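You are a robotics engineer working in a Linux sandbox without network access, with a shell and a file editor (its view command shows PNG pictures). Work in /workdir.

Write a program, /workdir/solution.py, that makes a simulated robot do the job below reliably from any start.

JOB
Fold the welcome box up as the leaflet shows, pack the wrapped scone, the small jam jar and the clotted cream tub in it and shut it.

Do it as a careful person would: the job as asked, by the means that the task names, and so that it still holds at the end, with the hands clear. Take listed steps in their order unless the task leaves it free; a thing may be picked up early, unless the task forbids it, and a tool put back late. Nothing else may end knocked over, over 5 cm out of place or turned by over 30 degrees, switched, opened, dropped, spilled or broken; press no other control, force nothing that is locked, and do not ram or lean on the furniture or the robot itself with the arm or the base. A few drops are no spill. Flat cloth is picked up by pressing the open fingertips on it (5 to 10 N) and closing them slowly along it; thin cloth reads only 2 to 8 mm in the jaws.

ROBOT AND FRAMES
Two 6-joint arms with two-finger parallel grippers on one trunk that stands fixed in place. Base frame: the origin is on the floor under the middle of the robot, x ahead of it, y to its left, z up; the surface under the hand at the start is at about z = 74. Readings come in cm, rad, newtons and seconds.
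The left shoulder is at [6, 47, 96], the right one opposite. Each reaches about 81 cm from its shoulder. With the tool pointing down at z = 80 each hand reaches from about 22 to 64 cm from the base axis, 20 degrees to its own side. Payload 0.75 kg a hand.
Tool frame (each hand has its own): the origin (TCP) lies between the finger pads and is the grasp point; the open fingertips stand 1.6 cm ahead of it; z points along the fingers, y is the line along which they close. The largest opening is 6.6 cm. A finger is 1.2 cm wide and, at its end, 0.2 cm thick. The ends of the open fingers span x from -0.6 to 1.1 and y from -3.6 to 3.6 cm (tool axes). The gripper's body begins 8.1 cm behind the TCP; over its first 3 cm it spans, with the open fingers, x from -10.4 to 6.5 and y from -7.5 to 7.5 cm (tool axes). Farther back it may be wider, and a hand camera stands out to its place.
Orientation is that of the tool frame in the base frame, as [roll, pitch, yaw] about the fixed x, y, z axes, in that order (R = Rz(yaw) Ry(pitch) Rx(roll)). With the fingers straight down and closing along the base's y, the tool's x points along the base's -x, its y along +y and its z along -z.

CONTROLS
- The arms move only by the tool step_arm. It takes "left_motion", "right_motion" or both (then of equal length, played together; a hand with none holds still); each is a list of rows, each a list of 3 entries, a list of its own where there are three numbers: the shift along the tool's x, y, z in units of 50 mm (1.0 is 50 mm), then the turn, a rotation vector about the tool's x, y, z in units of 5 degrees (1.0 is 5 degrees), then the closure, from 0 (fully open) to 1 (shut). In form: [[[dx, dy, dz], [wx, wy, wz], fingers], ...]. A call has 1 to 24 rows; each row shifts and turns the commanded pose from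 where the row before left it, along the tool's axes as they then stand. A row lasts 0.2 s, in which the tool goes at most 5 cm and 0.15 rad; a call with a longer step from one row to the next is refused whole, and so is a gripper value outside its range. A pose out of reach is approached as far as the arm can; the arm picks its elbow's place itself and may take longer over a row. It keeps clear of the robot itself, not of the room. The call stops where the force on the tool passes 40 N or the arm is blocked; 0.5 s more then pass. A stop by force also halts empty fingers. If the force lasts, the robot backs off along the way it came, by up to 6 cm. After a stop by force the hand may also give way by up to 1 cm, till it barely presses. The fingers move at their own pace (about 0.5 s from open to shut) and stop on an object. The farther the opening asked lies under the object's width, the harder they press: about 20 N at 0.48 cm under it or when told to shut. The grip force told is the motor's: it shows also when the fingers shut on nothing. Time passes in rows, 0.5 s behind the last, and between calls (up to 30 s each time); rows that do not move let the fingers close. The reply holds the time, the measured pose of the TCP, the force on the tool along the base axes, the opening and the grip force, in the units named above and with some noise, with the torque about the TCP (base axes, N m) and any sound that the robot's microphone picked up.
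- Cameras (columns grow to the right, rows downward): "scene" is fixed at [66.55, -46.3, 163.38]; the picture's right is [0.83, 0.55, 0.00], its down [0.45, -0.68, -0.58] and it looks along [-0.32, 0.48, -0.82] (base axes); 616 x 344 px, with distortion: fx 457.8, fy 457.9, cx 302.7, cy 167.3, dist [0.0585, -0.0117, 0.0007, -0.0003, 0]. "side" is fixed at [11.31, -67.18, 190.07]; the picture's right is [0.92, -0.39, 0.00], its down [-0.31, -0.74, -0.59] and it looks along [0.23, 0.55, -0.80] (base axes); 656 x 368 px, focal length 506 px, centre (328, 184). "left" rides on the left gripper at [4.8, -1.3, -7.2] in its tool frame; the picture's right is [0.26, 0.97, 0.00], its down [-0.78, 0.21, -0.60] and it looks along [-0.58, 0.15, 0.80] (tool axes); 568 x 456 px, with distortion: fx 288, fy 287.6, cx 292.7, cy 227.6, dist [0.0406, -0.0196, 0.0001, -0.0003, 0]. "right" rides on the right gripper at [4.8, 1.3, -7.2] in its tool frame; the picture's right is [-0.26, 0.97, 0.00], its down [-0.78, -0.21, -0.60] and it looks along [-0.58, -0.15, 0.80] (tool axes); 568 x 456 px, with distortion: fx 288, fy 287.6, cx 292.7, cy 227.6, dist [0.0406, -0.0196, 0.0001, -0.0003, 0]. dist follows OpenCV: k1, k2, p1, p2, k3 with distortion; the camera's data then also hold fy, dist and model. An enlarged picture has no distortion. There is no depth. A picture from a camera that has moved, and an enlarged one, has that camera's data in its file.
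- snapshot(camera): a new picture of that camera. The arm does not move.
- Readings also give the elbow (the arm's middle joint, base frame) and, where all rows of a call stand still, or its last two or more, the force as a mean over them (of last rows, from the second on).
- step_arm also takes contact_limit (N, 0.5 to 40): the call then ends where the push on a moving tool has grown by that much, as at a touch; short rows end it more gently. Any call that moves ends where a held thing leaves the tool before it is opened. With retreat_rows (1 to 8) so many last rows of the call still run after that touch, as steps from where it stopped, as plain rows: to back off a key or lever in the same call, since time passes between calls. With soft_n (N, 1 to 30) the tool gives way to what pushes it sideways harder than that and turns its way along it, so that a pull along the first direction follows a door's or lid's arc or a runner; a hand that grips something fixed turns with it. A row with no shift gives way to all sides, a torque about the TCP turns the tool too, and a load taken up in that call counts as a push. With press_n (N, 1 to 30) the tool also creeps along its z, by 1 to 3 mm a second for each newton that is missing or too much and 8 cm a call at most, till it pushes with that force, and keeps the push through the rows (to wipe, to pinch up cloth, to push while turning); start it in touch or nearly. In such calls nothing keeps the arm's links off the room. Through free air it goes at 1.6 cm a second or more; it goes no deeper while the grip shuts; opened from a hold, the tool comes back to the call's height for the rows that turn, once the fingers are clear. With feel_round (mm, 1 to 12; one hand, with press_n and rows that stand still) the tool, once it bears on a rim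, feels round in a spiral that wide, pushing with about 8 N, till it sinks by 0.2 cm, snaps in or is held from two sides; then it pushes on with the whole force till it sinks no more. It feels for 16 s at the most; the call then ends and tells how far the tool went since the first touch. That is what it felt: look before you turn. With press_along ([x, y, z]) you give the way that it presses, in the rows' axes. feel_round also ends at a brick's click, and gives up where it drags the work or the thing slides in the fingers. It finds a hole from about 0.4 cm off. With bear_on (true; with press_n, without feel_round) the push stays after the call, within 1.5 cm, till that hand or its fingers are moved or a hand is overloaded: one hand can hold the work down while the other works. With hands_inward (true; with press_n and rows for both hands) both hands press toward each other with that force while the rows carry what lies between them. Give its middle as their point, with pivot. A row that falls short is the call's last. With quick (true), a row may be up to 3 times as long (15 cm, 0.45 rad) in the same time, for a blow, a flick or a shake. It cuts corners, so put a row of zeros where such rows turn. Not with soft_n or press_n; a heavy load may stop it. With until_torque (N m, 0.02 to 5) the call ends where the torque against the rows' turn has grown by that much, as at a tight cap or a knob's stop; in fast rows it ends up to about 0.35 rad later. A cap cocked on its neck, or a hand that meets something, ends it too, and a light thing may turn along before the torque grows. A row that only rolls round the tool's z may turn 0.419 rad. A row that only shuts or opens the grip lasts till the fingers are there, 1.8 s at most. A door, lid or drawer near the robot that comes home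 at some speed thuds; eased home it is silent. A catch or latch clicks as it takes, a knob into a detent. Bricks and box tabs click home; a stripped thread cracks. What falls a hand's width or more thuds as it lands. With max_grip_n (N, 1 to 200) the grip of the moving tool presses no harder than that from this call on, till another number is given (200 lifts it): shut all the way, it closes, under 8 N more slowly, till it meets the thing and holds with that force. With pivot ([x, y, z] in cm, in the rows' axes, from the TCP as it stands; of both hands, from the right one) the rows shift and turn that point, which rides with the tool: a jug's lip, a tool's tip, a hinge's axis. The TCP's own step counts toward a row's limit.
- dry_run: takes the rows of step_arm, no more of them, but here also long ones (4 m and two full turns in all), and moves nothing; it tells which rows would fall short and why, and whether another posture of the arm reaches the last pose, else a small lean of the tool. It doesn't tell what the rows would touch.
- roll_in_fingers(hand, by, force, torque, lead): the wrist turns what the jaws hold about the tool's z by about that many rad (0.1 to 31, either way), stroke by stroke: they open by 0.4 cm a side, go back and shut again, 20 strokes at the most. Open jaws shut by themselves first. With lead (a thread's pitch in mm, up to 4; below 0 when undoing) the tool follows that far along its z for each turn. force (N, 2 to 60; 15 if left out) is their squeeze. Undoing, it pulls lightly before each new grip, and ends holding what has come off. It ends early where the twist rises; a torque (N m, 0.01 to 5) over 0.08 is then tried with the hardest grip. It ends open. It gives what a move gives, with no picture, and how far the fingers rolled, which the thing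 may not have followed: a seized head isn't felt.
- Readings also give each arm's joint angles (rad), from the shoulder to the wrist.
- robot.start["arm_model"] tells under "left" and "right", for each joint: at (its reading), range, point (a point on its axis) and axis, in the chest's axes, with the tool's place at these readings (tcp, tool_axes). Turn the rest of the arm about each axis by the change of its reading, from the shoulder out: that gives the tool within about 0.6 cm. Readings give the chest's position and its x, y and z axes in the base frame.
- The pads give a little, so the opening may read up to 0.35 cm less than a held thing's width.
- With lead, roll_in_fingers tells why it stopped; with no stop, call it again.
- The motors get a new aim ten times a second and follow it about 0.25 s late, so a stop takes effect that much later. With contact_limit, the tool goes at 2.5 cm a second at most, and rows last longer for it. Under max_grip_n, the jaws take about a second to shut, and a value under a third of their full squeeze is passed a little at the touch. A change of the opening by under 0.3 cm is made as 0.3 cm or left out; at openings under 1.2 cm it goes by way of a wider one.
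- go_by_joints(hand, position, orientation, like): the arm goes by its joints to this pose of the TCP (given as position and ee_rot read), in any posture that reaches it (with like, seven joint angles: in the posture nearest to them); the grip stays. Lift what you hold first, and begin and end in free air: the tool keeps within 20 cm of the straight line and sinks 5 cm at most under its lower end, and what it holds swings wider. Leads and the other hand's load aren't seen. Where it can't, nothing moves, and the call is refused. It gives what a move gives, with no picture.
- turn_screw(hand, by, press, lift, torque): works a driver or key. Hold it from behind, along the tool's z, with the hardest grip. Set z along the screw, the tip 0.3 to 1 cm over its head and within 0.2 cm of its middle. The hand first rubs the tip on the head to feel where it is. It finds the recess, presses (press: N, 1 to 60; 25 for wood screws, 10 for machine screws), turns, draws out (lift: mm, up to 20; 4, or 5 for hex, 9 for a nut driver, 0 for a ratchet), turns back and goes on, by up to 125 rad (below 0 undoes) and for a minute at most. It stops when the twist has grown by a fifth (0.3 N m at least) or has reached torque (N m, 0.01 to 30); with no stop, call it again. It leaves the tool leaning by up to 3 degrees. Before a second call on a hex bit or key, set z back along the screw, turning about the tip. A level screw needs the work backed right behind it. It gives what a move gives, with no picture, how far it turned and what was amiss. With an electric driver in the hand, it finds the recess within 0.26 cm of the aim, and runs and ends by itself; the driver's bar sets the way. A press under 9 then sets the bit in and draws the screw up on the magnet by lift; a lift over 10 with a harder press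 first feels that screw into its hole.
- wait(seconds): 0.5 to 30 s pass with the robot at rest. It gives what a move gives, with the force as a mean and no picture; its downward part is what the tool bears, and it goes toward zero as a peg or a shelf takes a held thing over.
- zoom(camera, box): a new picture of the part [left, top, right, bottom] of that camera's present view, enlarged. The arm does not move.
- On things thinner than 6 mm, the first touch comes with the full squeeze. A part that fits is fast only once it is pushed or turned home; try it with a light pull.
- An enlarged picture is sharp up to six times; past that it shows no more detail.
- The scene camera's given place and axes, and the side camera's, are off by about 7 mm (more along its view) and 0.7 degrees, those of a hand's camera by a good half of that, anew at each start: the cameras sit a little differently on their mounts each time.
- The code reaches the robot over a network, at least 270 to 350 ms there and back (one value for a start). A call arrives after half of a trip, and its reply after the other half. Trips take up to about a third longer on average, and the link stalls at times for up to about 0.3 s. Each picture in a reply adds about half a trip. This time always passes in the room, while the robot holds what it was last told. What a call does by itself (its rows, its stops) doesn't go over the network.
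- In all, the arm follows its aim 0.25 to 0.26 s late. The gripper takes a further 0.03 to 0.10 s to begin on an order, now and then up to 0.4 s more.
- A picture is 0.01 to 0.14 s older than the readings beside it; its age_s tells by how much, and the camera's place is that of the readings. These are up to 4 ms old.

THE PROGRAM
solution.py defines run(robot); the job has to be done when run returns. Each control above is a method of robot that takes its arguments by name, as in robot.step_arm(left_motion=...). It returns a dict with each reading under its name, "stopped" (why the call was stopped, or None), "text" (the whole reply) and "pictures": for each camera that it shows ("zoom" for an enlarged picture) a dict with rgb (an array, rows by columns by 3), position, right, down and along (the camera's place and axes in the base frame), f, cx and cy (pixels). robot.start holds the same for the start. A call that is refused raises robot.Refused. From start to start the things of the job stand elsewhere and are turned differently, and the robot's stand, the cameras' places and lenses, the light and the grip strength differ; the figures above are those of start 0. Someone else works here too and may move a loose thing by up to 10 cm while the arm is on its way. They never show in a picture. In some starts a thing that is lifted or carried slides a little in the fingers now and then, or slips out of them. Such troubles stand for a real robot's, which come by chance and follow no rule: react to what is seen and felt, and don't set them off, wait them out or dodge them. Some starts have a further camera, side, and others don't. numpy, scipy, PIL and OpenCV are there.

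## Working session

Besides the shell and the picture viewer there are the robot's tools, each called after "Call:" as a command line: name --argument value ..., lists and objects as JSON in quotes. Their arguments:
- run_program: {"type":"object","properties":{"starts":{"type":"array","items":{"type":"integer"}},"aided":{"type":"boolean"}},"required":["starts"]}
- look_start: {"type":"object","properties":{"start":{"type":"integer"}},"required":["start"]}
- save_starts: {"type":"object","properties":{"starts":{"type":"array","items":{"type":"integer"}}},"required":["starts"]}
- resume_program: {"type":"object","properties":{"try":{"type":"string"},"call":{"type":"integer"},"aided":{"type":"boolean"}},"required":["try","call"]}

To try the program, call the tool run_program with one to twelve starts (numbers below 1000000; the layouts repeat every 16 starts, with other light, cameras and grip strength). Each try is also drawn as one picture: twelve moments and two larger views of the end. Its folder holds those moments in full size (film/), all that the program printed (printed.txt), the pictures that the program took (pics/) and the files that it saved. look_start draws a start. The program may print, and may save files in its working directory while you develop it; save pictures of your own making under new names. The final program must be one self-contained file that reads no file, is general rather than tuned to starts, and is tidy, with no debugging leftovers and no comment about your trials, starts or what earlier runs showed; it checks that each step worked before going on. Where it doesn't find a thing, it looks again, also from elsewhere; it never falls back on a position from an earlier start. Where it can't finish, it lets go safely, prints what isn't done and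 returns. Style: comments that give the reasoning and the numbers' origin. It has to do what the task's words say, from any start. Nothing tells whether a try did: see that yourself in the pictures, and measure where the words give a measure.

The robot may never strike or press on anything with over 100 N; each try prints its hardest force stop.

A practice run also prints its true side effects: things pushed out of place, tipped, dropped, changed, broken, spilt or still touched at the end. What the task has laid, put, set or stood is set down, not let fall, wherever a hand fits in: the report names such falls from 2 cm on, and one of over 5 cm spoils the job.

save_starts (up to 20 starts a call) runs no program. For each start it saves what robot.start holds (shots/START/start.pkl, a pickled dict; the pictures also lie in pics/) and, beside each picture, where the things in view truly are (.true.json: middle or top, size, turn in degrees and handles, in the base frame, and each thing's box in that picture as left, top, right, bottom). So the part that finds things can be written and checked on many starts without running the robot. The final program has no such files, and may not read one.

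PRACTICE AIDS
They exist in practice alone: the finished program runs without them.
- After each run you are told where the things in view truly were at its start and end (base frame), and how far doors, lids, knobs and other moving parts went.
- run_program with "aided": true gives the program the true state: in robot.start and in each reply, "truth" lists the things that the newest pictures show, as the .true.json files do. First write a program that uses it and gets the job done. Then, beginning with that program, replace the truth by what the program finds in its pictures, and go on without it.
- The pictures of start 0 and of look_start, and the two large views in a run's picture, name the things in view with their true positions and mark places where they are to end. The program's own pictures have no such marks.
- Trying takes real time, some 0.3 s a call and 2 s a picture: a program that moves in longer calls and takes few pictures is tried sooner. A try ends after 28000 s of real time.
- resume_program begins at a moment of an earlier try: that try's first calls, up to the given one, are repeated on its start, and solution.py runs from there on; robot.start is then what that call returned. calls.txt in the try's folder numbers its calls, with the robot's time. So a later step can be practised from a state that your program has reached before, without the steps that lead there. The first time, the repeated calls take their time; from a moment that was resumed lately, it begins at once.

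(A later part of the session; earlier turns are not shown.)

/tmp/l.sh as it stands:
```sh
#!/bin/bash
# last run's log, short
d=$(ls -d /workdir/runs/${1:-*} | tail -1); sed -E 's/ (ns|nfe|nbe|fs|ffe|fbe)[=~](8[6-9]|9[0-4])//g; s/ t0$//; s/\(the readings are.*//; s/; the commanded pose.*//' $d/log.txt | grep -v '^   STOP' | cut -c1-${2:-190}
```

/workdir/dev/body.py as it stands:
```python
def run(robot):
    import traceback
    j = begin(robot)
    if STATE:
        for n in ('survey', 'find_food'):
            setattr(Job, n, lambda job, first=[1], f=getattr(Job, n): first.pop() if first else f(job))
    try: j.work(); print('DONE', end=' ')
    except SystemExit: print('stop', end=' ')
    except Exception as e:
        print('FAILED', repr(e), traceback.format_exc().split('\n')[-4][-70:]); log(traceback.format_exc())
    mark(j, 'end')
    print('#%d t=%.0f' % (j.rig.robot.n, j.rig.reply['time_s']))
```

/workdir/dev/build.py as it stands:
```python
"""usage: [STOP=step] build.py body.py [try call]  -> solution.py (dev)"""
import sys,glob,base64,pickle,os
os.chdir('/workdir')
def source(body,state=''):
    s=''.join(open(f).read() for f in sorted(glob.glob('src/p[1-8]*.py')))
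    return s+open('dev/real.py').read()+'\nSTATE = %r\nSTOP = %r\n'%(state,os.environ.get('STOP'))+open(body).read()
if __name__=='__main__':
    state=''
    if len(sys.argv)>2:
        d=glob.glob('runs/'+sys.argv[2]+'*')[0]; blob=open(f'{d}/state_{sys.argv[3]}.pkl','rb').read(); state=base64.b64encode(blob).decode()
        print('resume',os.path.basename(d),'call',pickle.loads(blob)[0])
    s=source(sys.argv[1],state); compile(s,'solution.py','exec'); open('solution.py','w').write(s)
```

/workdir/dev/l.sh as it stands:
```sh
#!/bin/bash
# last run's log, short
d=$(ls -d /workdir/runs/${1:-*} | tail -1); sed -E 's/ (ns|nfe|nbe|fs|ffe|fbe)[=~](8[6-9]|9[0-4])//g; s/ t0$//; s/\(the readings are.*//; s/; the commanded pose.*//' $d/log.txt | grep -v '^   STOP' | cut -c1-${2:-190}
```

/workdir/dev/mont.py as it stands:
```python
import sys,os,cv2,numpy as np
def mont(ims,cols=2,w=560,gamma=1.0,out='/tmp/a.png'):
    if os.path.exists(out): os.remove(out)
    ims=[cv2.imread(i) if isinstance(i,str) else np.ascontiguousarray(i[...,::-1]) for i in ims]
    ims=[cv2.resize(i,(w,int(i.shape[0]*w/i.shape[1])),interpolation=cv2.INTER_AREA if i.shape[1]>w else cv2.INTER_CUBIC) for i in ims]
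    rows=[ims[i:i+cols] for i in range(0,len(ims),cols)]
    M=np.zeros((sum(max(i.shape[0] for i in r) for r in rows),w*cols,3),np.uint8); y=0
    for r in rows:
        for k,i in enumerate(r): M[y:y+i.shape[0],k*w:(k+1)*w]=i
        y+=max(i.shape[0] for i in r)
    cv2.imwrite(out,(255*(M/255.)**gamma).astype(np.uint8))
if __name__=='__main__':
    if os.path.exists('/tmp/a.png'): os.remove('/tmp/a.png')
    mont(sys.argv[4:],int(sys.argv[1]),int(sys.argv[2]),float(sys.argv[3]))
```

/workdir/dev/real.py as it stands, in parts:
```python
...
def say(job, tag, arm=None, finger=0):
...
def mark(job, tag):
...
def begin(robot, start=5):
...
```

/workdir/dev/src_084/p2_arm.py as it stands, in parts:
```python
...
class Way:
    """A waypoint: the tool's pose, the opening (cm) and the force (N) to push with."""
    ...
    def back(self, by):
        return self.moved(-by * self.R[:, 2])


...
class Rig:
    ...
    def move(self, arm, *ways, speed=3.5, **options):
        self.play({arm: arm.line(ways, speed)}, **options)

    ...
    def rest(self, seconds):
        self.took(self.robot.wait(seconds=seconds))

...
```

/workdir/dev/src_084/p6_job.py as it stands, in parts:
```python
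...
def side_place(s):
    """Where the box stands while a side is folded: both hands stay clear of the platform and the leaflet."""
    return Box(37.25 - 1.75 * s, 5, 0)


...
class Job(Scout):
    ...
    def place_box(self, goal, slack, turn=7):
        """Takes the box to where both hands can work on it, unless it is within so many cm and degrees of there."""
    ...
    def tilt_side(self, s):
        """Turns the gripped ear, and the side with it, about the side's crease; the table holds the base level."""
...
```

```bash
cd /workdir; cat src/p4_eyes.py; cat dev/real.py
```

```text
# ---------------------------------------------------------------- pictures

class Picture:
    """A camera's picture, with the camera's place p and its axes R (right, down, along)."""

    def __init__(self, data, pose=None):
        self.p, self.R = pose or given_pose(data)
        self.focal = np.array([data["f"], data.get("fy", data["f"])], float)
        self.centre = np.array([data["cx"], data["cy"]], float)
        self.dist = np.array(data.get("dist", np.zeros(5)), float)
        self.rgb = cv2.GaussianBlur(np.asarray(data["rgb"], np.float32), (0, 0), 0.6)
        self.kind = card_or_wood(self.rgb)
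        # Card reflects about four times as much blue as the wood and as its own cut edges do.
        self.blue = self.rgb[..., 2].copy()
        dark = self.rgb.max(2) < 0.23 * np.percentile(self.rgb[..., 0], 97)
        self.robot = cv2.dilate(cv2.morphologyEx(np.float32(dark), cv2.MORPH_OPEN, np.ones((6, 6))), np.ones((9, 9)))

    def project(self, points):
        local = (np.asarray(points, float) - self.p) @ self.R
        x, y = np.moveaxis(local[..., :2] / np.maximum(local[..., 2:], 0.1), -1, 0)
        r2, (k1, k2, p1, p2, k3) = np.minimum(x * x + y * y, 2.5), self.dist
        k = 1 + r2 * (k1 + r2 * (k2 + r2 * k3))
        return np.stack([x * k + 2 * p1 * x * y + p2 * (r2 + 2 * x * x),
                         y * k + p1 * (r2 + 2 * y * y) + 2 * p2 * x * y], -1) * self.focal + self.centre

    def rays(self, pixels):
        plain = ((np.asarray(pixels, float) - self.centre) / self.focal).reshape(-1, 1, 2)
        plain = cv2.undistortPoints(plain, np.eye(3), self.dist).reshape(-1, 2)
        return np.c_[plain, np.ones(len(plain))] @ self.R.T

    def at_height(self, points, height=0.0):
        """Where the lines of sight through these points meet a level so far above the table."""
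        rays = np.asarray(points, float) - self.p
        return self.p + rays * (TABLE + height - self.p[2]) / np.minimum(rays[..., 2:], -0.1)

    def holds(self, pixels, margin=2):
        return np.all((pixels > margin) & (pixels < np.array(self.rgb.shape[1::-1]) - 1 - margin), -1)


def given_pose(data):
    return np.array(data["position"], float), nearest_rotation(np.array([data["right"], data["down"], data["along"]]).T)


def sample(image, pixels):
    """The image at a table of pixel positions; zero outside it."""
    pixels = np.clip(pixels, -10, 2000).astype(np.float32)
    return cv2.remap(image, pixels[..., 0], pixels[..., 1], cv2.INTER_LINEAR)


def card_or_wood(rgb):
    """+1 for card, -1 for the table's wood and 0 for what is neither, such as the dark robot.
    Card reflects about 0.9 times as much green as red and the wood about 0.7 times, in light and shade."""
    red, green, blue = np.moveaxis(rgb + 1, -1, 0)
    ratio = green / red
    card = np.clip((ratio - 0.80) / 0.04, 0, 1) * np.clip((green - 60) / 30, 0, 1) * (blue < green) * (ratio < 1.04)
    wood = np.clip((0.82 - ratio) / 0.04, 0, 1) * np.clip((red - 35) / 15, 0, 1)
    return (card - wood).astype(np.float32)


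# A map of the table: base x by base y, in cells of 0.4 cm.
CELL = 0.4
MAP = np.moveaxis(np.mgrid[5:85:CELL, -60:80:CELL, TABLE:TABLE + 1][..., 0], 0, -1)


def cells(points):
    """Column and row on the map."""
    return ((np.asarray(points)[..., :2] - MAP[0, 0, :2]) / CELL)[..., ::-1]


# ---------------------------------------------------------------- seeing the box

def edge_samples():
    """Points every 0.6 cm along the panels' outlines: panel, place on the blank, way out of the
    panel, and whether the edge is a cut one rather than a crease."""
    rows, outlines = [], [np.float32(outline) for _, outline, _, _ in PANELS.values()]
    for index, corners in enumerate(outlines):
        for a, b in zip(corners, np.roll(corners, -1, 0)):
            length, out = np.linalg.norm(b - a), unit([b[1] - a[1], a[0] - b[0]])
            out *= np.sign(out @ (a - corners.mean(0)))
            for at in a + np.outer(np.arange(0.35, length - 0.3, 0.6), b - a) / length:
                # The inner wall's tabs and the flap's thumb notch are not part of the outlines.
                if not (at[1] < -19.1 and 2.6 < abs(at[0]) < 6.8 or at[1] > 33 and abs(at[0]) < 1.8):
                    cut = all(cv2.pointPolygonTest(other, tuple(at + 0.05 * out), False) < 0 for other in outlines)
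                    rows.append((index, *at, BOARD / 2, *out, 0, cut))
    rows = np.array(rows)
    return rows[:, 0].astype(int), rows[:, 1:4], rows[:, 4:7], rows[:, 7] > 0


def lineage(name):
    return [name] + lineage(PANELS[name][0]) if name != "base" else []


EDGE_PANEL, EDGE_AT, EDGE_OUT, EDGE_CUT = edge_samples()
CORNERS = np.array([(*at, BOARD / 2) for _, outline, _, _ in PANELS.values() for at in outline])
CORNER_PANEL = np.repeat(range(len(PANELS)), [len(outline) for _, outline, _, _ in PANELS.values()])
# Which creases (columns) carry which panels (rows).
CARRIES = np.array([[crease in lineage(name) for crease in PANELS] for name in PANELS])


def placings(box):
    """All panels' rotations and shifts from the flat blank to the base frame."""
    R, t = map(np.array, zip(*map(box.placing, PANELS)))
    return box.axes @ R, box.point(t)


def outline_points(box):
    R, t = placings(box)
    return np.einsum("nij,nj->ni", R[EDGE_PANEL], EDGE_AT) + t[EDGE_PANEL]


def card_depth(placed, eye, rays):
    """How many times its length each ray goes until it meets card; infinite where it does not."""
    depth = np.full(len(rays), np.inf)
    for R, t, (_, outline, _, _) in zip(*placed, PANELS.values()):
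        start, way, corners = (eye - t) @ R, rays @ R, np.array(outline)
        reach = (BOARD / 2 - start[2]) / np.where(np.abs(way[:, 2]) < 1e-6, 1e-6, way[:, 2])
        normals = (np.roll(corners, -1, 0) - corners)[:, ::-1] * (1, -1)
        sides = normals @ (start[:2] + reach[:, None] * way[:, :2]).T - np.sum(normals * corners, 1, keepdims=True)
        hit = (np.all(sides > 0, 0) | np.all(sides < 0, 0)) & (reach > 0)
        depth[hit] = np.minimum(depth, reach)[hit]
    return depth


def search_box(picture, box, reach, turn):
    """Slides and turns the box's silhouette over the map, by so many cm and degrees at most.
    Gives the best place and the share of the silhouette and its surroundings that bears it out."""
    seen = sample(picture.kind, picture.project(MAP))
    best, margin = (-1, box), int(reach / CELL) + 1
    for yaw in box.yaw + np.arange(-turn, turn + 0.1, 2.0):
        turned = Box(*box.origin[:2], yaw, box.folds)
        shape = np.zeros(MAP.shape[:2], np.uint8)
        for name, (_, outline, _, _) in PANELS.items():
            corners = picture.at_height(turned.point(turned.on(name, np.c_[outline, np.full(len(outline), BOARD)])))
            cv2.fillConvexPoly(shape, np.round(np.clip(cells(corners), -999, 999) * 16).astype(np.int32), 1, shift=4)
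        # Only a band of 2 cm on either side of the outline tells where the box is.
        band = np.ones((11, 11), np.uint8)
        pattern = 2.0 * shape - cv2.erode(shape, band) - cv2.dilate(shape, band)
        x, y, w, h = cv2.boundingRect((pattern != 0).astype(np.uint8))
        around = np.pad(seen, margin)[y:y + h + 2 * margin, x:x + w + 2 * margin]
        scores = cv2.matchTemplate(around, pattern[y:y + h, x:x + w].astype(np.float32), cv2.TM_CCORR)
        _, score, _, at = cv2.minMaxLoc(scores / np.abs(pattern).sum())
        if score > best[0]:
            best = score, Box(*(box.origin[:2] + (np.array(at[::-1]) - margin) * CELL), yaw, box.folds)
    return best[::-1]


def rims(picture, box, every=1):
    """The points where card should give way to the table or to a cut edge, which is brown too:
    their panels, places and pixels, and the way from card to brown in the picture."""
    placed, panel = placings(box), EDGE_PANEL[::every]
    R = placed[0][panel]
    at, out = np.einsum("nij,nj->ni", R, EDGE_AT[::every]) + placed[1][panel], np.einsum("nij,nj->ni", R, EDGE_OUT[::every])
    sight = at - picture.p
    pixel = np.linalg.norm(sight, axis=1, keepdims=True) / picture.focal[0]
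    face = -R[:, :, 2] * np.sign(np.sum(R[:, :, 2] * sight, 1, keepdims=True))
    # One pixel's step across the edge and out of the panel, square to the line of sight.
    across = np.cross(sight, np.cross(face, out))
    across *= np.sign(np.sum(across * out, 1, keepdims=True)) * pixel / np.linalg.norm(across, axis=1, keepdims=True)
    near, far = at + face * BOARD / 2, at - face * BOARD / 2
    strip = EDGE_CUT[::every] & (np.sum((far - near) * across, 1) > 1.5 * pixel[:, 0] ** 2)
    probes = np.array([at, at - 3 * across, at + 3 * across, at + 6 * across])
    depth = card_depth(placed, picture.p, probes.reshape(-1, 3) - picture.p).reshape(4, -1)
    free, card = (1 - depth) * np.linalg.norm(sight, axis=1) < [[0.1], [0.6], [0.3], [0.3]], depth < np.inf
    first = free[0] & free[1] & free[2] & card[1] & (strip | ~card[2] & ~card[3])
    second = free[0] & free[2] & strip & card[2] & card[3]
    panel, at = np.r_[panel[first], panel[second]], np.r_[near[first], far[second]]
    pixels = picture.project(at)
    along = picture.project(at + 0.05 * np.cross(face, out)[np.r_[np.flatnonzero(first), np.flatnonzero(second)]]) - pixels
    normal = along[:, ::-1] * (1, -1) / (np.linalg.norm(along, axis=1, keepdims=True) + 1e-9)
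    normal *= np.sign(np.sum(normal * (picture.project(at + np.r_[across[first], -across[second]]) - pixels), 1, keepdims=True))
    keep = picture.holds(pixels, 5)
    keep[keep] = picture.robot[tuple(np.int32(pixels[keep]).T[::-1])] == 0
    return panel[keep], at[keep], pixels[keep], normal[keep]


def edge_offsets(picture, pixels, normal, reach):
    """How many pixels along each normal the nearest clear step from card to brown lies, or NaN."""
    if not len(pixels):
        return np.zeros(0)
    steps = np.arange(-reach - 2, reach + 2.1, 0.5)
    line = pixels[:, None] + steps[:, None] * normal[:, None]
    # Lines side by side even out the flutes that show in a cut edge.
    blue = np.mean([sample(picture.blue, line + k * normal[:, None, ::-1] * (1, -1)) for k in (-3, -1.5, 0, 1.5, 3)], 0)
    pale = np.log(blue + 15)
    steps, slope = steps[3:-3], blue[:, 1:-5] - blue[:, 5:-1]
    clear = (pale[:, :-6] - pale[:, 6:] > 0.22) & (sample(picture.robot, line) == 0)[:, 3:-3] & picture.holds(line[:, 3:-3], 3)
    before, peak, after = slope[:, :-2], slope[:, 1:-1], slope[:, 2:]
    found = clear[:, 1:-1] & (peak >= before) & (peak > after)
    offset = steps[1:-1] + 0.25 * (before - after) / np.minimum(before - 2 * peak + after, -1e-3)
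    nearest = np.where(found, np.abs(offset), np.inf).argmin(1)
    return np.where(found.any(1), offset[np.arange(len(line)), nearest], np.nan)


def evidence(pictures, box, slack=2.5):
    """How well the pictures bear a box out. Each rim point counts 1 if it is seen in its place and
    -0.3 if not; within the silhouette, card counts for the box and wood against it."""
    total, (R, t) = 0.0, placings(box)
    corners = np.einsum("nij,nj->ni", R[CORNER_PANEL], CORNERS) + t[CORNER_PANEL]
    for picture in pictures:
        offsets = edge_offsets(picture, *rims(picture, box, 2)[2:], slack)
        total += np.nansum(1 - 0.5 * (offsets / slack) ** 2) - 0.3 * np.isnan(offsets).sum()
        shape, pixels = np.zeros(picture.kind.shape, np.uint8), np.int32(np.clip(picture.project(corners), -999, 1999) * 16)
        for panel in range(len(PANELS)):
            cv2.fillConvexPoly(shape, pixels[CORNER_PANEL == panel], 1, shift=4)
        total += picture.kind[shape > 0].sum() / 60
    return total


def fit_box(pictures, box, doubt, reaches=(10, 6, 4, 3, 2)):
    """Adjusts the box's place and folds to the pictures; doubt tells by how many degrees each
    fold may be off. Gives the box and, for each panel, how many points were expected and found."""
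    count = len(PANELS)
    # The place, the folds, and for each picture the camera's turn, its height and the glare in pixels.
    prior = np.r_[2.0, 2.0, 0.1, np.radians([doubt[name] for name in PANELS]), np.tile([0.005] * 3 + [0.12, 0.4], len(pictures))]
    moved = np.zeros(len(prior))
    for reach in reaches:
        (R, t), rows, errors, panels = placings(box), [], [], []
        hinges = [(0, 0, 0, 0, 0, 0) if crease is None else (*crease, AXIS_Z, out[1], -out[0], 0) for _, _, crease, out in PANELS.values()]
        pivots, axes = np.einsum("nij,nkj->kni", R, np.reshape(hinges, (-1, 2, 3)))
        for k, picture in enumerate(pictures):
            own = slice(3 + count + 5 * k, 8 + count + 5 * k)
            seen = copy(picture)
            seen.p, seen.R = picture.p + UP * moved[own][3], from_vector(moved[own][:3]) @ picture.R
            panel, at, pixels, normal = rims(seen, box)
            rates, J = pixel_rates(seen, at, normal), np.zeros((len(at), len(prior)))
            J[:, :2], J[:, 2] = rates[:, :2], np.cross(at - box.origin, rates)[:, 2]
            J[:, 3:3 + count] = np.einsum("nki,ni->nk", np.cross(axes, at[:, None] - pivots - t), rates) * CARRIES[panel]
            J[:, own] = np.c_[np.cross(rates, at - seen.p), -rates[:, 2], np.ones(len(at))]
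            rows.append(J), panels.append(panel), errors.append(edge_offsets(seen, pixels, normal, reach) - moved[own][4])
        J, error, panel = map(np.concatenate, (rows, errors, panels))
        found = ~np.isnan(error)
        step, _ = robust_step(J[found], error[found], max(0.7, reach / 4), prior, moved)
        moved += step
        box = Box(*(box.origin[:2] + step[:2]), box.yaw + np.degrees(step[2]),
                  {name: box.folds[name] + np.degrees(turn) for name, turn in zip(PANELS, step[3:])})
    return box, np.array([np.bincount(panel, weights, count) for weights in (None, np.abs(error) < 1.3)])


def track(pictures, guesses, worked):
    """Fits the guesses to the pictures, searching round them for the folds that were worked on.
    The first guess is the likeliest. Gives the best box and the share of its rims that was found."""
    placed = max((fit_box(pictures, guess, dict.fromkeys(PANELS, 0.01))[0] for guess in guesses), key=partial(evidence, pictures))
    results = []
    for rank, folds in enumerate({tuple(guess.folds.values()): guess.folds for guess in guesses}.values()):
        def worth(box):
            # Where a panel is hidden and nothing tells, the guess stands.
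            return evidence(pictures, box) - 0.15 * sum(abs(box.folds[name] - folds[name]) for name in worked) - 6 * (rank > 0)

        boxes = [placed.but(**folds)] * 2
        for name in worked:
            angles = [a for a in folds[name] + np.arange(-30, 31, 5.0) if a > -3 or name.endswith(" ear")]
            boxes[1] = max((boxes[1].but(**{name: a}) for a in angles), key=worth)
        # Folds that are told as exactly 0 or 90 degrees are untouched or locked.
        known = {name: angle for name, angle in folds.items() if angle in (0, 90) and name not in worked}
        doubt = {name: 4.0 if name in worked else 0.01 if name in known else 1.0 for name in PANELS}
        for box in boxes:
            box, (expected, found) = fit_box(pictures, box, doubt, (4, 3, 2))
            results.append((worth(box), box.but(**known), found.sum() / (expected.sum() + 15)))
    return max(results, key=lambda result: result[0])[1:]


def pixel_rates(picture, at, normal):
    """How fast points move along their normals in the picture as they move along the base axes."""
    pixels = picture.project(at)
    return np.stack([np.sum((picture.project(at + 0.01 * axis) - pixels) * normal, 1) / 0.01 for axis in np.eye(3)], 1)


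def locate_camera(picture, box):
    """Moves the picture's camera until the flat box fits. Gives the covariance of its shift and
    turn, or None if too little of the outline was found."""
    prior, moved = np.array([1.5] * 3 + [0.06] * 3 + [0.5]), np.zeros(7)
    for reach in (20, 12, 7, 4, 3, 3):
        _, at, pixels, normal = rims(picture, box)
        if len(at) < 40:
            return None
        # The last unknown is how far blur and glare seem to widen the card, in pixels.
        error = edge_offsets(picture, pixels, normal, reach) - moved[6]
        found = ~np.isnan(error)
        rates = pixel_rates(picture, at, normal)
        J = np.c_[-rates, np.cross(rates, at - picture.p), np.ones(len(at))][found]
        step, information = robust_step(J, error[found], max(0.5, reach / 5), prior, moved)
        moved += step
        picture.p, picture.R = picture.p + step[:3], from_vector(step[3:6]) @ picture.R
    close = np.abs(error[found]) < 1
    return np.linalg.inv(information)[:6, :6] if close.sum() >= 40 and close.mean() > 0.8 else None


def robust_step(J, error, scale, prior, moved):
    """A least-squares step that discounts errors beyond the scale, and its information matrix."""
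    step = np.zeros(len(prior))
    for _ in range(6):
        weights = 1 / (scale ** 2 + (error - J @ step) ** 2)
        information = J.T @ (weights[:, None] * J) + np.diag(prior ** -2.0)
        step = np.linalg.solve(information, J.T @ (weights * error) - moved / prior ** 2)
    return step, information


def calibrate(views, box):
    """Fits the joints' offsets, the hand cameras' mounts and the flat box's place to views
    (arm, joint readings, camera pose seen from the box, covariance). Gives the box and each
    view's misfit in standard deviations."""
    arms = list(dict.fromkeys(view[0] for view in views))
    # The readings are some degrees off, the mounts some millimetres and tenths of a degree.
    prior = np.r_[[5.0, 5.0, 5.0], np.tile([0.02, 0.02, 0.02, 0.04, 0.04, 0.06] + [0.3, 0.3, 0.5] + [0.006] * 3, len(arms))]
    # From one pose to the next, the arm's play adds about 0.03 cm and 0.1 degrees.
    play = np.diag([0.03] * 3 + [0.0017] * 3) ** 2
    whiten = [np.linalg.inv(np.linalg.cholesky(view[3] + play)) for view in views]

    def misfits(x):
        placed = Box(*(np.r_[box.origin[:2], box.yaw] + x[:3]), box.folds)
        for arm, values in zip(arms, x[3:].reshape(-1, 12)):
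            arm.zero, arm.mount_error = values[:6], values[6:]
        errors = []
        for (arm, q, (p, R), _), white in zip(views, whiten):
            at, axes = arm.camera(q)
            errors.append(white @ np.r_[placed.point(p) - at, to_vector(placed.axes @ R @ axes.T)])
        return placed, np.array(errors)

    x = least_squares(lambda x: np.r_[misfits(x)[1].ravel(), x / prior], np.zeros(len(prior)),
                      x_scale=prior, loss="soft_l1", f_scale=2).x
    placed, errors = misfits(x)
    return placed, np.sqrt(np.mean(errors ** 2, 1))


# ---------------------------------------------------------------- dev only
import pickle, base64
OFFSETS = {5: ([.58, .55, -.01, -1.97, -.62, -.9], [-1.13, .52, -.6, 1.6, 1.73, -4.96]),
           13: ([.47, .49, -.48, -1.7, .25, -1.92], [.14, -.42, .34, -.07, -.44, 1.75])}
NAMES = {'left side': 'near side', 'right side': 'far side', 'front wall': 'front', 'wall top': 'top', 'inner wall': 'inner',
         'back wall': 'back', 'lid': 'lid', 'lid flap': 'flap', 'left lid wing': 'near wing', 'right lid wing': 'far wing',
         'left front ear': 'near front ear', 'left back ear': 'near back ear', 'right front ear': 'far front ear', 'right back ear': 'far back ear'}
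SHORT = {v: ''.join(w[0] for w in v.split()) if ' ' in v else v for v in NAMES.values()}


LOG = []
def log(*a):
    with open('log.txt', 'a') as f: print(*a, file=f)


class Counted:
    def __init__(self, robot, n=0):
        self._r, self.n, self.start, self.Refused, self.truth, self.fresh = robot, n, robot.start, robot.Refused, {}, set()
        self.note(robot.start)

    def note(self, r):
        if 'truth' in r:
            self.fresh = set()
            for t in r['truth']:
                k = t['name'].replace('welcome box ', ''); k = NAMES.get(k, k)
                self.truth[k] = t; self.fresh.add(k)
        for line in r.get('text', '').split('\n'):
            if any(w in line.lower() for w in ('sound', 'click', 'thud', 'heard')): log('   SOUND', line[:150])
        if r.get('stopped'): log('   STOP', r['stopped'])

    def __getattr__(self, name):
        f = getattr(self._r, name)
        def call(**kw):
            self.n += 1
            r = f(**kw); self.note(r); return r
        return call


def true_box(robot):
    if type(robot._r).__name__ == 'Sim': return robot._r.box()
    T = robot.truth; b = T['welcome box']; a = np.radians(b['yaw']); s = 0; w = 0
    for k, loc in (('near side', -8.65), ('far side', 8.65), ('front', -8.17j), ('back', 8.17j)):
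        if k in robot.fresh: s += (complex(*T[k]['pivot'][:2]) - complex(*b['centre'][:2])) * np.conj(loc)
    if abs(s) > 200: a = (a + np.angle(s)) / 2
    f = getattr(robot, '__dict__', {}).get('frame') or Box(0, 0, 0)
    return Box(*f.point((*b['centre'][:2], 0))[:2], np.degrees(a) + f.yaw, {k: T[k]['now'] for k in SHORT if k in T})


def state_text(b, robot=None):
    return 'box(%.1f %.1f %.1f) ' % (*b.origin[:2], b.yaw) + ' '.join('%s%s%.0f' % (SHORT[k], '=' if robot is None or k in robot.fresh else '~', v) for k, v in b.folds.items() if abs(v) > 1.6)


def say(job, tag, arm=None, finger=0):
    robot = job.rig.robot; aided = 'welcome box' in robot.truth; b = true_box(robot) if aided else job.box; t = ''
    if arm is not None:
        p, R = arm.pose(); F = job.rig.reply.get(arm.name + '_wrist_force', [0, 0, 0])
        t = 'tip%s F%s w%.2f ' % (np.round(b.local(p + R @ (TIP + [0, finger * job.rig.opening(arm) / 2, 0])), 2).tolist(), np.round(F @ b.axes).astype(int).tolist(), job.rig.opening(arm))
        if aided: t += state_text(b, robot) + ' t%s' % robot.truth['welcome box']['tilt']
    log('  #%d' % robot.n, tag, t)
    if tag[0] == '!': print('  #%d' % robot.n, getattr(job, 'at', ''), tag[:90])


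def note(job, pics, box, share, worked):
    robot = job.rig.robot
    if 'welcome box' not in robot.truth: return log('  #%d look %.2f' % (robot.n, share), state_text(box))
    t = true_box(robot); keep(job, ','.join(worked), pics, found=(*box.origin[:2], box.yaw, box.folds))
    log('  #%d look %.2f err(%.2f %.2f %.1f)' % (robot.n, share, *(box.origin - t.origin)[:2], box.yaw - t.yaw),
        ' '.join('%s%+.0f' % (SHORT[k], box.folds[k] - v) for k, v in t.folds.items() if abs(box.folds[k] - v) > 3))


def mark(job, tag):
    robot = job.rig.robot
    if type(robot._r).__name__ == 'Sim':
        robot._r.label = tag; return
    job.rig.robot = None
    blob = pickle.dumps((robot.n, robot.truth, to_plain(job)))
    job.rig.robot = robot
    open('state_%d.pkl' % robot.n, 'wb').write(blob)


def to_plain(x, memo=None):
    memo = {} if memo is None else memo
    if type(x).__name__ in globals() and isinstance(globals()[type(x).__name__], type) and hasattr(x, '__dict__') and not isinstance(x, Rotation):
        if id(x) in memo: return ('@ref', id(x))
        memo[id(x)] = 1
        return ('@obj', id(x), type(x).__name__, to_plain(x.__dict__, memo))
    if isinstance(x, dict): return {k: to_plain(v, memo) for k, v in x.items() if k not in ('pictures', 'rgb', 'truth')}
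    if isinstance(x, (list, tuple)): return type(x)(to_plain(v, memo) for v in x)
    return x


def from_plain(x, memo=None):
    memo = {} if memo is None else memo
    if isinstance(x, tuple) and x and isinstance(x[0], str) and x[0] == '@ref': return memo[x[1]]
    if isinstance(x, tuple) and x and isinstance(x[0], str) and x[0] == '@obj':
        o = memo[x[1]] = object.__new__(globals()[x[2]]); o.__dict__.update(from_plain(x[3], memo)); return o
    if isinstance(x, dict): return {k: from_plain(v, memo) for k, v in x.items()}
    if isinstance(x, (list, tuple)): return type(x)(from_plain(v, memo) for v in x)
    return x


def begin(robot, start=5):
    if STATE:
        n, truth, plain = pickle.loads(base64.b64decode(STATE)); job = from_plain(plain)
        job.__dict__.setdefault('packed', set()); job.rig.robot = Counted(robot, n); job.rig.robot.truth = truth | job.rig.robot.truth; job.rig.robot.frame = getattr(job, 'frame', None)
        return job
    job = Job(Counted(robot))
    return job


def true_look(job, *a, **k):
    job.box = true_box(job.rig.robot)
    T = job.rig.robot.truth
    f = getattr(job, 'frame', Box(0, 0, 0))
    job.items = {k: f.point((*T[n]['centre'][:2], 0))[:2] for k, n in (('scone', 'wrapped scone'), ('jar', 'small jam jar'), ('tub', 'clotted cream tub')) if n in T}
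    return job.box


def probe(job, arm, ways):
    p0, R0 = arm.aim; rows = []
    for w in ways:
        q, _ = arm.solve(w, arm.posture(w) if arm.posture(w) is not None else arm.q); p, R = arm.chain.pose(q)
        rows.append([(R0.T @ (p - p0) / 5).tolist(), np.degrees(to_vector(R0.T @ R) / 5).tolist(), 1 - w.width / OPEN]); p0, R0 = p, R
    return job.rig.robot.dry_run(**{arm.name + '_motion': rows})


def set_frame(job):
    job.rig.robot.frame = None
    t = true_box(job.rig.robot); yaw = job.box.yaw - t.yaw
    job.frame = job.rig.robot.frame = Box(*(job.box.origin - about(UP, np.radians(yaw)) @ t.origin)[:2], yaw)


def keep(job, tag, pics, **more):
    t = true_box(job.rig.robot); b = job.box; f = getattr(job, 'frame', Box(0, 0, 0)); T = job.rig.robot.truth
    items = {k: f.point((*T[n]['centre'][:2], T[n]['centre'][2] - TABLE)) for k, n in (('scone', 'wrapped scone'), ('jar', 'small jam jar'), ('tub', 'clotted cream tub')) if n in T}
    pickle.dump(dict(tag=tag, at=getattr(job, 'at', ''), true=(*t.origin[:2], t.yaw, t.folds), fresh=job.rig.robot.fresh, tilt=T['welcome box']['tilt'], guess=(*b.origin[:2], b.yaw, b.folds), items=items,
                     pics=[dict(p=p.p, R=p.R, f=p.focal[0], fy=p.focal[1], cx=p.centre[0], cy=p.centre[1], dist=p.dist, rgb=p.raw) for p in pics], **more),
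                open('look_%04d.pkl' % job.rig.robot.n, 'wb'))


_init = Picture.__init__
def _keep_raw(self, data, pose=None):
    _init(self, data, pose); self.raw = np.asarray(data['rgb'], np.uint8)
Picture.__init__ = _keep_raw




_survey, _attempt = Job.survey, Job.attempt
def dev_survey(job):
    _survey(job)
    if 'welcome box' in job.rig.robot.truth: set_frame(job)
def dev_attempt(job, name, action, outcomes):
    robot = job.rig.robot; job.at = name; mark(job, name)
    log('[%d t=%.0f] %s' % (robot.n, job.rig.reply['time_s'], name))
    if STOP and name.startswith(STOP): raise SystemExit
    _attempt(job, name, action, outcomes)
    if 'welcome box' in robot.truth: log('  =>', state_text(true_box(robot), robot))
Job.survey, Job.attempt = dev_survey, dev_attempt
```

```bash
cd /workdir; dev/l.sh 084_start10 | head -60; ls runs/084_start10 | head -40; ls runs/084_start10/film
```

```text
  #47 views [10, 10] 
  #47 misfits [1.8 1.3 1.1 1.1 0.3 0.8 0.8 1.9 3.2 1.7 1.1 1.  0.6 0.9 0.9 1.1 1.  1.2
 0.6 1.8] 
  #50 food {'scone': (0.99, [45.3, -20.1]), 'jar': (0.96, [34.6, -26.0]), 'tub': (0.14, [34.5, -26.1])} 
  #52 food {'scone': (1.0, [45.2, -20.1]), 'jar': (0.96, [34.6, -26.0]), 'tub': (0.8, [65.8, -9.4])} 
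[52 t=84] move the scone out of the way
  #55 scone 0.99 off [-0.1 -0. ] 
  => box(46.5 7.6 11.8) 
[63 t=102] move the jar out of the way
  #67 jar 0.94 off [-0.2 -0.1] 
  => box(46.5 7.6 11.8) 
[76 t=126] calibrate the arms
  #78 look 0.85 err(0.01 -0.09 0.0) 
  #97 look 0.91 err(0.05 -0.09 0.3) 
  => box(46.6 7.7 11.8) 
[97 t=174] lift the near side
  #107 tilted tip[-8.75, 9.48, 0.63] F[-12, 10, 4] w4.66 box(39.2 4.9 -1.1) ns=47 nbe=8
  #109 free 
  #116 look 0.86 err(0.14 0.02 0.5) 
  => box(39.5 3.8 -0.2) ns=24 nbe=3
[116 t=228] fold the near side
  #121 look 0.84 err(-0.04 -0.00 0.1) 
  #133 held tip[-5.21, 2.58, 1.73] F[-5, 0, 17] w6.40 box(39.5 3.9 -0.2) ns=160 nfe=-75 nbe=-75
  #143 look 0.90 err(0.20 0.04 0.2) 
  => box(39.5 3.8 -0.1) ns=95 nfe=-42 nbe=-42
[143 t=292] lift the far side
  #154 look 0.84 err(0.21 -0.09 0.2) 
  #162 tilted tip[9.01, 9.49, 0.7] F[2, -2, 3] w4.66 box(34.8 4.8 0.6) back=-2 nfe~-42 nbe=-42 fs=46 fbe=4 t1
  #164 free 
   SOUND heard: thud
  #170 look 0.00 err(20.99 13.26 156.0) fs-26 fbe-5
  #177 look 0.08 err(42.69 -24.43 192.3) fs-23 fbe-5
  #184 look 0.08 err(42.48 -24.69 191.2) fs-26 fbe-5
  #185 ! again 
  #193 look 0.00 err(20.59 13.26 156.0) fs-26 fbe-5
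  #200 look 0.07 err(42.46 -24.39 190.6) fs-23 fbe-5
  #207 look 0.08 err(42.37 -24.68 190.7) fs-25 fbe-5
  #208 ! again 
  #216 look 0.00 err(20.99 13.26 156.0) fs-26 fbe-5
  #223 look 0.07 err(42.93 -24.67 193.3) fs-23 fbe-5
  #230 look 0.08 err(43.12 -24.88 194.4) fs-23 fbe-5
Traceback (most recent call last):
  File "solution.py", line 1905, in run
    try: j.work(); print('DONE', end=' ')
         ~~~~~~^^
  File "solution.py", line 1734, in work
    self.attempt(*step)
    ~~~~~~~~~~~~^^^^^^^
  File "solution.py", line 1893, in dev_attempt
    _attempt(job, name, action, outcomes)
    ~~~~~~~~^^^^^^^^^^^^^^^^^^^^^^^^^^^^^
  File "solution.py", line 1721, in attempt
    self.persist(self.look, self.left, self.right, outcomes=outcomes, near=(0, 8 * (self.box.folds["front"] == 90)))
    ~~~~~~~~~~~~^^^^^^^^^^^^^^^^^^^^^^^^^^^^^^^^^^^^^^^^^^^^^^^^^^^^^^^^^^^^^^^^^^^^^^^^^^^^^^^^^^^^^^^^^^^^^^^^^^^^
  File "solution.py", line 1708, in persist
    return action(*args, **options)
  File "solution.py", line 1018, in look
    raise Trouble("the box was lost from sight")
<run_path>.Trouble: the box was lost from sight

calls.txt
film
film.png
log.txt
look_0078.pkl
look_0097.pkl
look_0116.pkl
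look_0121.pkl
look_0143.pkl
look_0154.pkl
look_0170.pkl
look_0177.pkl
look_0184.pkl
look_0193.pkl
look_0200.pkl
look_0207.pkl
look_0216.pkl
look_0223.pkl
look_0230.pkl
pics
printed.txt
solution.py
state_116.pkl
state_143.pkl
state_231.pkl
state_52.pkl
state_63.pkl
state_76.pkl
state_97.pkl
00_0s.png
01_20s.png
02_58s.png
03_81s.png
04_102s.png
05_130s.png
06_185s.png
07_236s.png
08_298s.png
09_363s.png
10_475s.png
11_510s.png
```

```bash
cd /workdir; for s in 0 14 15; do echo == $s; dev/l.sh 084_start$s | grep -A8 'lift the far side' | head -24; done
```

```text
== 0
[205 t=417] lift the far side
  #216 look 0.87 err(0.00 0.02 -0.1) 
  #224 tilted tip[8.82, 9.62, 0.59] F[2, -1, 4] w4.67 box(34.9 5.0 1.6) nfe~-41 nbe=-41 fs=47 fbe=6 t1
  #226 free 
  #232 look 0.86 err(-0.06 -0.02 0.1) 
  => box(32.8 6.4 4.8) nfe=-39 nbe~-40 fs~24 fbe=3
[232 t=487] fold the far side
  #243 look 0.86 err(0.08 0.01 -0.1) 
  #249 look 0.85 err(0.10 -0.07 -0.1) 
== 14
[256 t=529] lift the far side
  #267 look 0.89 err(0.21 -0.05 0.2) 
  #275 tilted tip[8.86, 9.42, 0.73] F[2, -2, 5] w4.66 box(34.8 5.1 0.7) nfe~-41 nbe=-41 fs=46 fbe=4 t1
  #277 free 
  #283 look 0.58 err(-0.03 0.21 -0.0) ns+13 nfe-6 nbe-13
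  => box(32.8 7.7 16.5) ns=76 nfe=-36 nbe~-27 fs~23
[283 t=598] fold the far side
  #294 look 0.80 err(0.16 -0.00 0.1) nfe-6 nbe-8
  #300 look 0.77 err(0.20 -0.03 0.0) nfe-5 nbe-7
== 15
[206 t=411] lift the far side
  #217 look 0.89 err(0.06 0.11 -0.0) 
  #225 tilted tip[8.97, 9.93, 0.84] F[2, -1, 4] w4.66 box(34.8 4.8 0.5) back=-2 nfe~-41 nbe=-41 fs=46 fbe=4 t1
  #227 free 
  #233 look 0.87 err(0.08 0.01 0.3) 
  => box(32.0 6.1 -0.5) nfe=-38 nbe~-41 fs~23 fbe=2
[233 t=480] fold the far side
  #239 missed tip[13.26, 9.79, 0.4] F[12, -7, 3] w4.86 box(32.1 6.1 -0.4) nfe~-38 nbe=-41 fs=24 fbe=2
  #243 look 0.89 err(0.12 0.05 0.2) 
```

```bash
cd /workdir; cat > /tmp/b1.py <<'EOF'
def run(robot):
    j = begin(robot)
    def let_go(self, arm, wider, back):
        mark(self, 'x'); print('mark', self.rig.robot.n)
        way = arm.way()
        wide = Way(way.p, way.R, way.width + wider)
        say(self, 'before', arm, -1)
        self.rig.move(arm, wide, wide, wide); say(self, 'open', arm, -1)
        self.rig.rest(1); say(self, 'rest', arm, -1)
        self.rig.robot.snapshot(camera='left')
        for b in (0.5, 1, 2, 3):
            self.rig.move(arm, wide.back(b)); say(self, 'back %s' % b, arm, -1)
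        self.rig.robot.snapshot(camera='left')
        raise SystemExit
    old = Job.let_go
    j.place_box(side_place(1), 1.5, 4.5)
    Job.let_go = let_go
    try: j.tilt_side(1)
    except SystemExit: pass
EOF
python3 dev/build.py /tmp/b1.py 084_start10 143
```

```text
resume 084_start10 call 143
```

Call:
resume_program --try "084_start10" --call 143 --aided true

```text
start 10: the program ran to its end; ended at 352 s after 28 calls; force stops 0; side effects: cream tea box right back ear is still touched; cream tea box back is still touched; picture: runs/085_start10/film.png
truly, at the start (base frame, cm): welcome box middle [46.8, 7.2, 74.1], turned 12.0 degrees; wrapped scone middle [45.0, -20.7, 75.5], turned -175.0 degrees; welcome box inside top [46.8, 7.4, 74.3], turned 12.0 degrees; small jam jar middle [34.2, -26.5, 75.6], turned 109.0 degrees; clotted cream tub middle [65.6, -10.0, 75.3], turned -94.0 degrees; welcome box left side middle [35.8, 4.9, 74.1], turned to -0.0 degrees (shut 90.0, open 0.0); welcome box left back ear middle [33.6, 15.4, 74.1], turned to 0.0 degrees (shut 90.0, open 0.0); welcome box left front ear middle [38.0, -5.6, 74.1], turned to -0.0 degrees (shut 90.0, open 0.0); welcome box back wall middle [44.6, 17.8, 74.1], turned to -0.0 degrees (shut 90.0, open 0.0); welcome box front wall middle [49.1, -3.4, 74.1], turned to -0.0 degrees (shut 90.0, open 0.0); welcome box wall top middle [49.7, -6.3, 74.1], turned to -0.0 degrees (shut 90.0, open 0.0); welcome box left lid wing middle [32.4, 26.1, 74.1], turned to 0.0 degrees (shut 90.0, open 0.0); welcome box inner wall middle [50.3, -9.2, 74.1], turned to -0.0 degrees (shut 90.0, open 0.0); welcome box lid middle [42.5, 27.9, 74.1], turned to 0.0 degrees (shut 90.0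, open 0.0); welcome box right side middle [57.9, 9.5, 74.1], turned to -0.0 degrees (shut 90.0, open 0.0); welcome box right back ear middle [55.7, 20.1, 74.1], turned to 0.0 degrees (shut 90.0, open 0.0)
truly, at the end (base frame, cm): welcome box middle [33.0, 3.5, 74.9], turned 2.0 degrees; wrapped scone middle [53.9, -25.6, 75.5], turned 176.0 degrees; welcome box inside top [32.9, 3.7, 75.0], turned 2.0 degrees; small jam jar middle [61.4, -26.0, 75.6], turned 94.0 degrees; clotted cream tub middle [65.6, -10.0, 75.3], turned -94.0 degrees; welcome box right back ear middle [43.4, 14.7, 77.2], turned to 11.7 degrees (shut 90.0, open 0.0); welcome box right side middle [44.1, 4.0, 76.5], turned to 13.8 degrees (shut 90.0, open 0.0); welcome box back wall middle [32.5, 14.3, 74.9], turned to -1.3 degrees (shut 90.0, open 0.0); welcome box right lid wing middle [42.2, 25.4, 75.7], turned to 0.3 degrees (shut 90.0, open 0.0); welcome box lid middle [32.0, 24.6, 74.8], turned to 0.3 degrees (shut 90.0, open 0.0); welcome box right front ear middle [44.5, -6.7, 76.5], turned to 0.5 degrees (shut 90.0, open 0.0); welcome box left back ear middle [21.7, 13.0, 76.6], turned to -41.5 degrees (shut 90.0, open 0.0); welcome box left side middle [24.1, 3.1, 76.7], turned to 89.5 degrees (shut 90.0, open 0.0); welcome box front wall middle [33.4, -7.3, 74.8], turned to 0.6 degrees (shut 90.0, open 0.0); welcome box left lid wing middle [21.8, 24.5, 73.8], turned to 0.0 degrees (shut 90.0, open 0.0); welcome box lid flap middle [31.6, 34.5, 74.7], turned to 0.0 degrees (shut 90.0, open 0.0)
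truly, parts that move: welcome box left side turns from 90 (shut) to 0 (open) degrees: -0 at the start, -0.7 to 160 on the way, 89.5 at the end; welcome box left back ear turns from 90 (shut) to 0 (open) degrees: 0 at the start, -75.3 to 10.6 on the way, -41.5 at the end; welcome box left front ear turns from 90 (shut) to 0 (open) degrees: -0 at the start, -75.4 to 0.2 on the way, -41.6 at the end; welcome box back wall turns from 90 (shut) to 0 (open) degrees: -0 at the start, -4.4 to 0.4 on the way, -1.3 at the end; welcome box front wall turns from 90 (shut) to 0 (open) degrees: -0 at the start, -0 to 0.7 on the way, 0.6 at the end; welcome box wall top turns from 90 (shut) to 0 (open) degrees: -0 at the start, -0 to -0 on the way, 0 at the end; welcome box left lid wing turns from 90 (shut) to 0 (open) degrees: 0 at the start, 0 to 0 on the way, 0 at the end; welcome box inner wall turns from 90 (shut) to 0 (open) degrees: -0 at the start, -0 to -0 on the way, 0 at the end
mark 163
```

```bash
cd /workdir; dev/l.sh; ls runs/085_start10/pics | tail -4; python3 dev/mont.py 2 700 1 $(ls runs/085_start10/pics/*left.png | tail -2)
```

```text
  #154 look 0.84 err(0.11 -0.04 0.1) 
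  #162 tilted tip[9.02, 9.48, 0.67] F[2, -2, 3] w4.66 box(34.8 4.8 0.7) back=-2 nfe~-42 nbe=-42 fs=45 fbe=4 t1
  #163 before tip[8.95, 9.51, 1.96] F[2, -3, 3] w0.52 box(36.3 4.8 1.9) back=-4 nfe~-42 nbe=-42 fs=9 fbe=10 t3
  #164 open tip[8.87, 9.44, 0.35] F[0, 4, 6] w5.33 box(35.0 4.9 2.0) nfe~-42 nbe=-42 fs=14 fbe=14
  #165 rest tip[8.86, 9.43, 0.34] F[-1, 3, 6] w5.37 box(35.0 4.9 2.0) nfe~-42 nbe=-42 fs=14 fbe=14
  #167 back 0.5 tip[8.94, 9.47, 0.46] F[7, -10, -8] w5.40 box(34.5 4.8 2.0) nfe~-42 nbe=-42 fs=14 fbe=13
  #168 back 1 tip[8.88, 9.46, 0.75] F[8, -10, -9] w5.40 box(34.1 4.5 1.9) nfe~-42 nbe=-42 fs=14 fbe=13 t1
  #169 back 2 tip[8.91, 9.47, 1.36] F[6, -10, -8] w5.40 box(33.3 4.3 1.9) nfe~-42 nbe=-42 fs=14 fbe=12 t3
  #170 back 3 tip[8.84, 9.52, 1.98] F[6, -10, -8] w5.40 box(32.7 3.9 2.1) nfe~-42 nbe=-42 fs=14 fbe=12 t5
204_left.json
204_left.png
209_left.json
209_left.png
```

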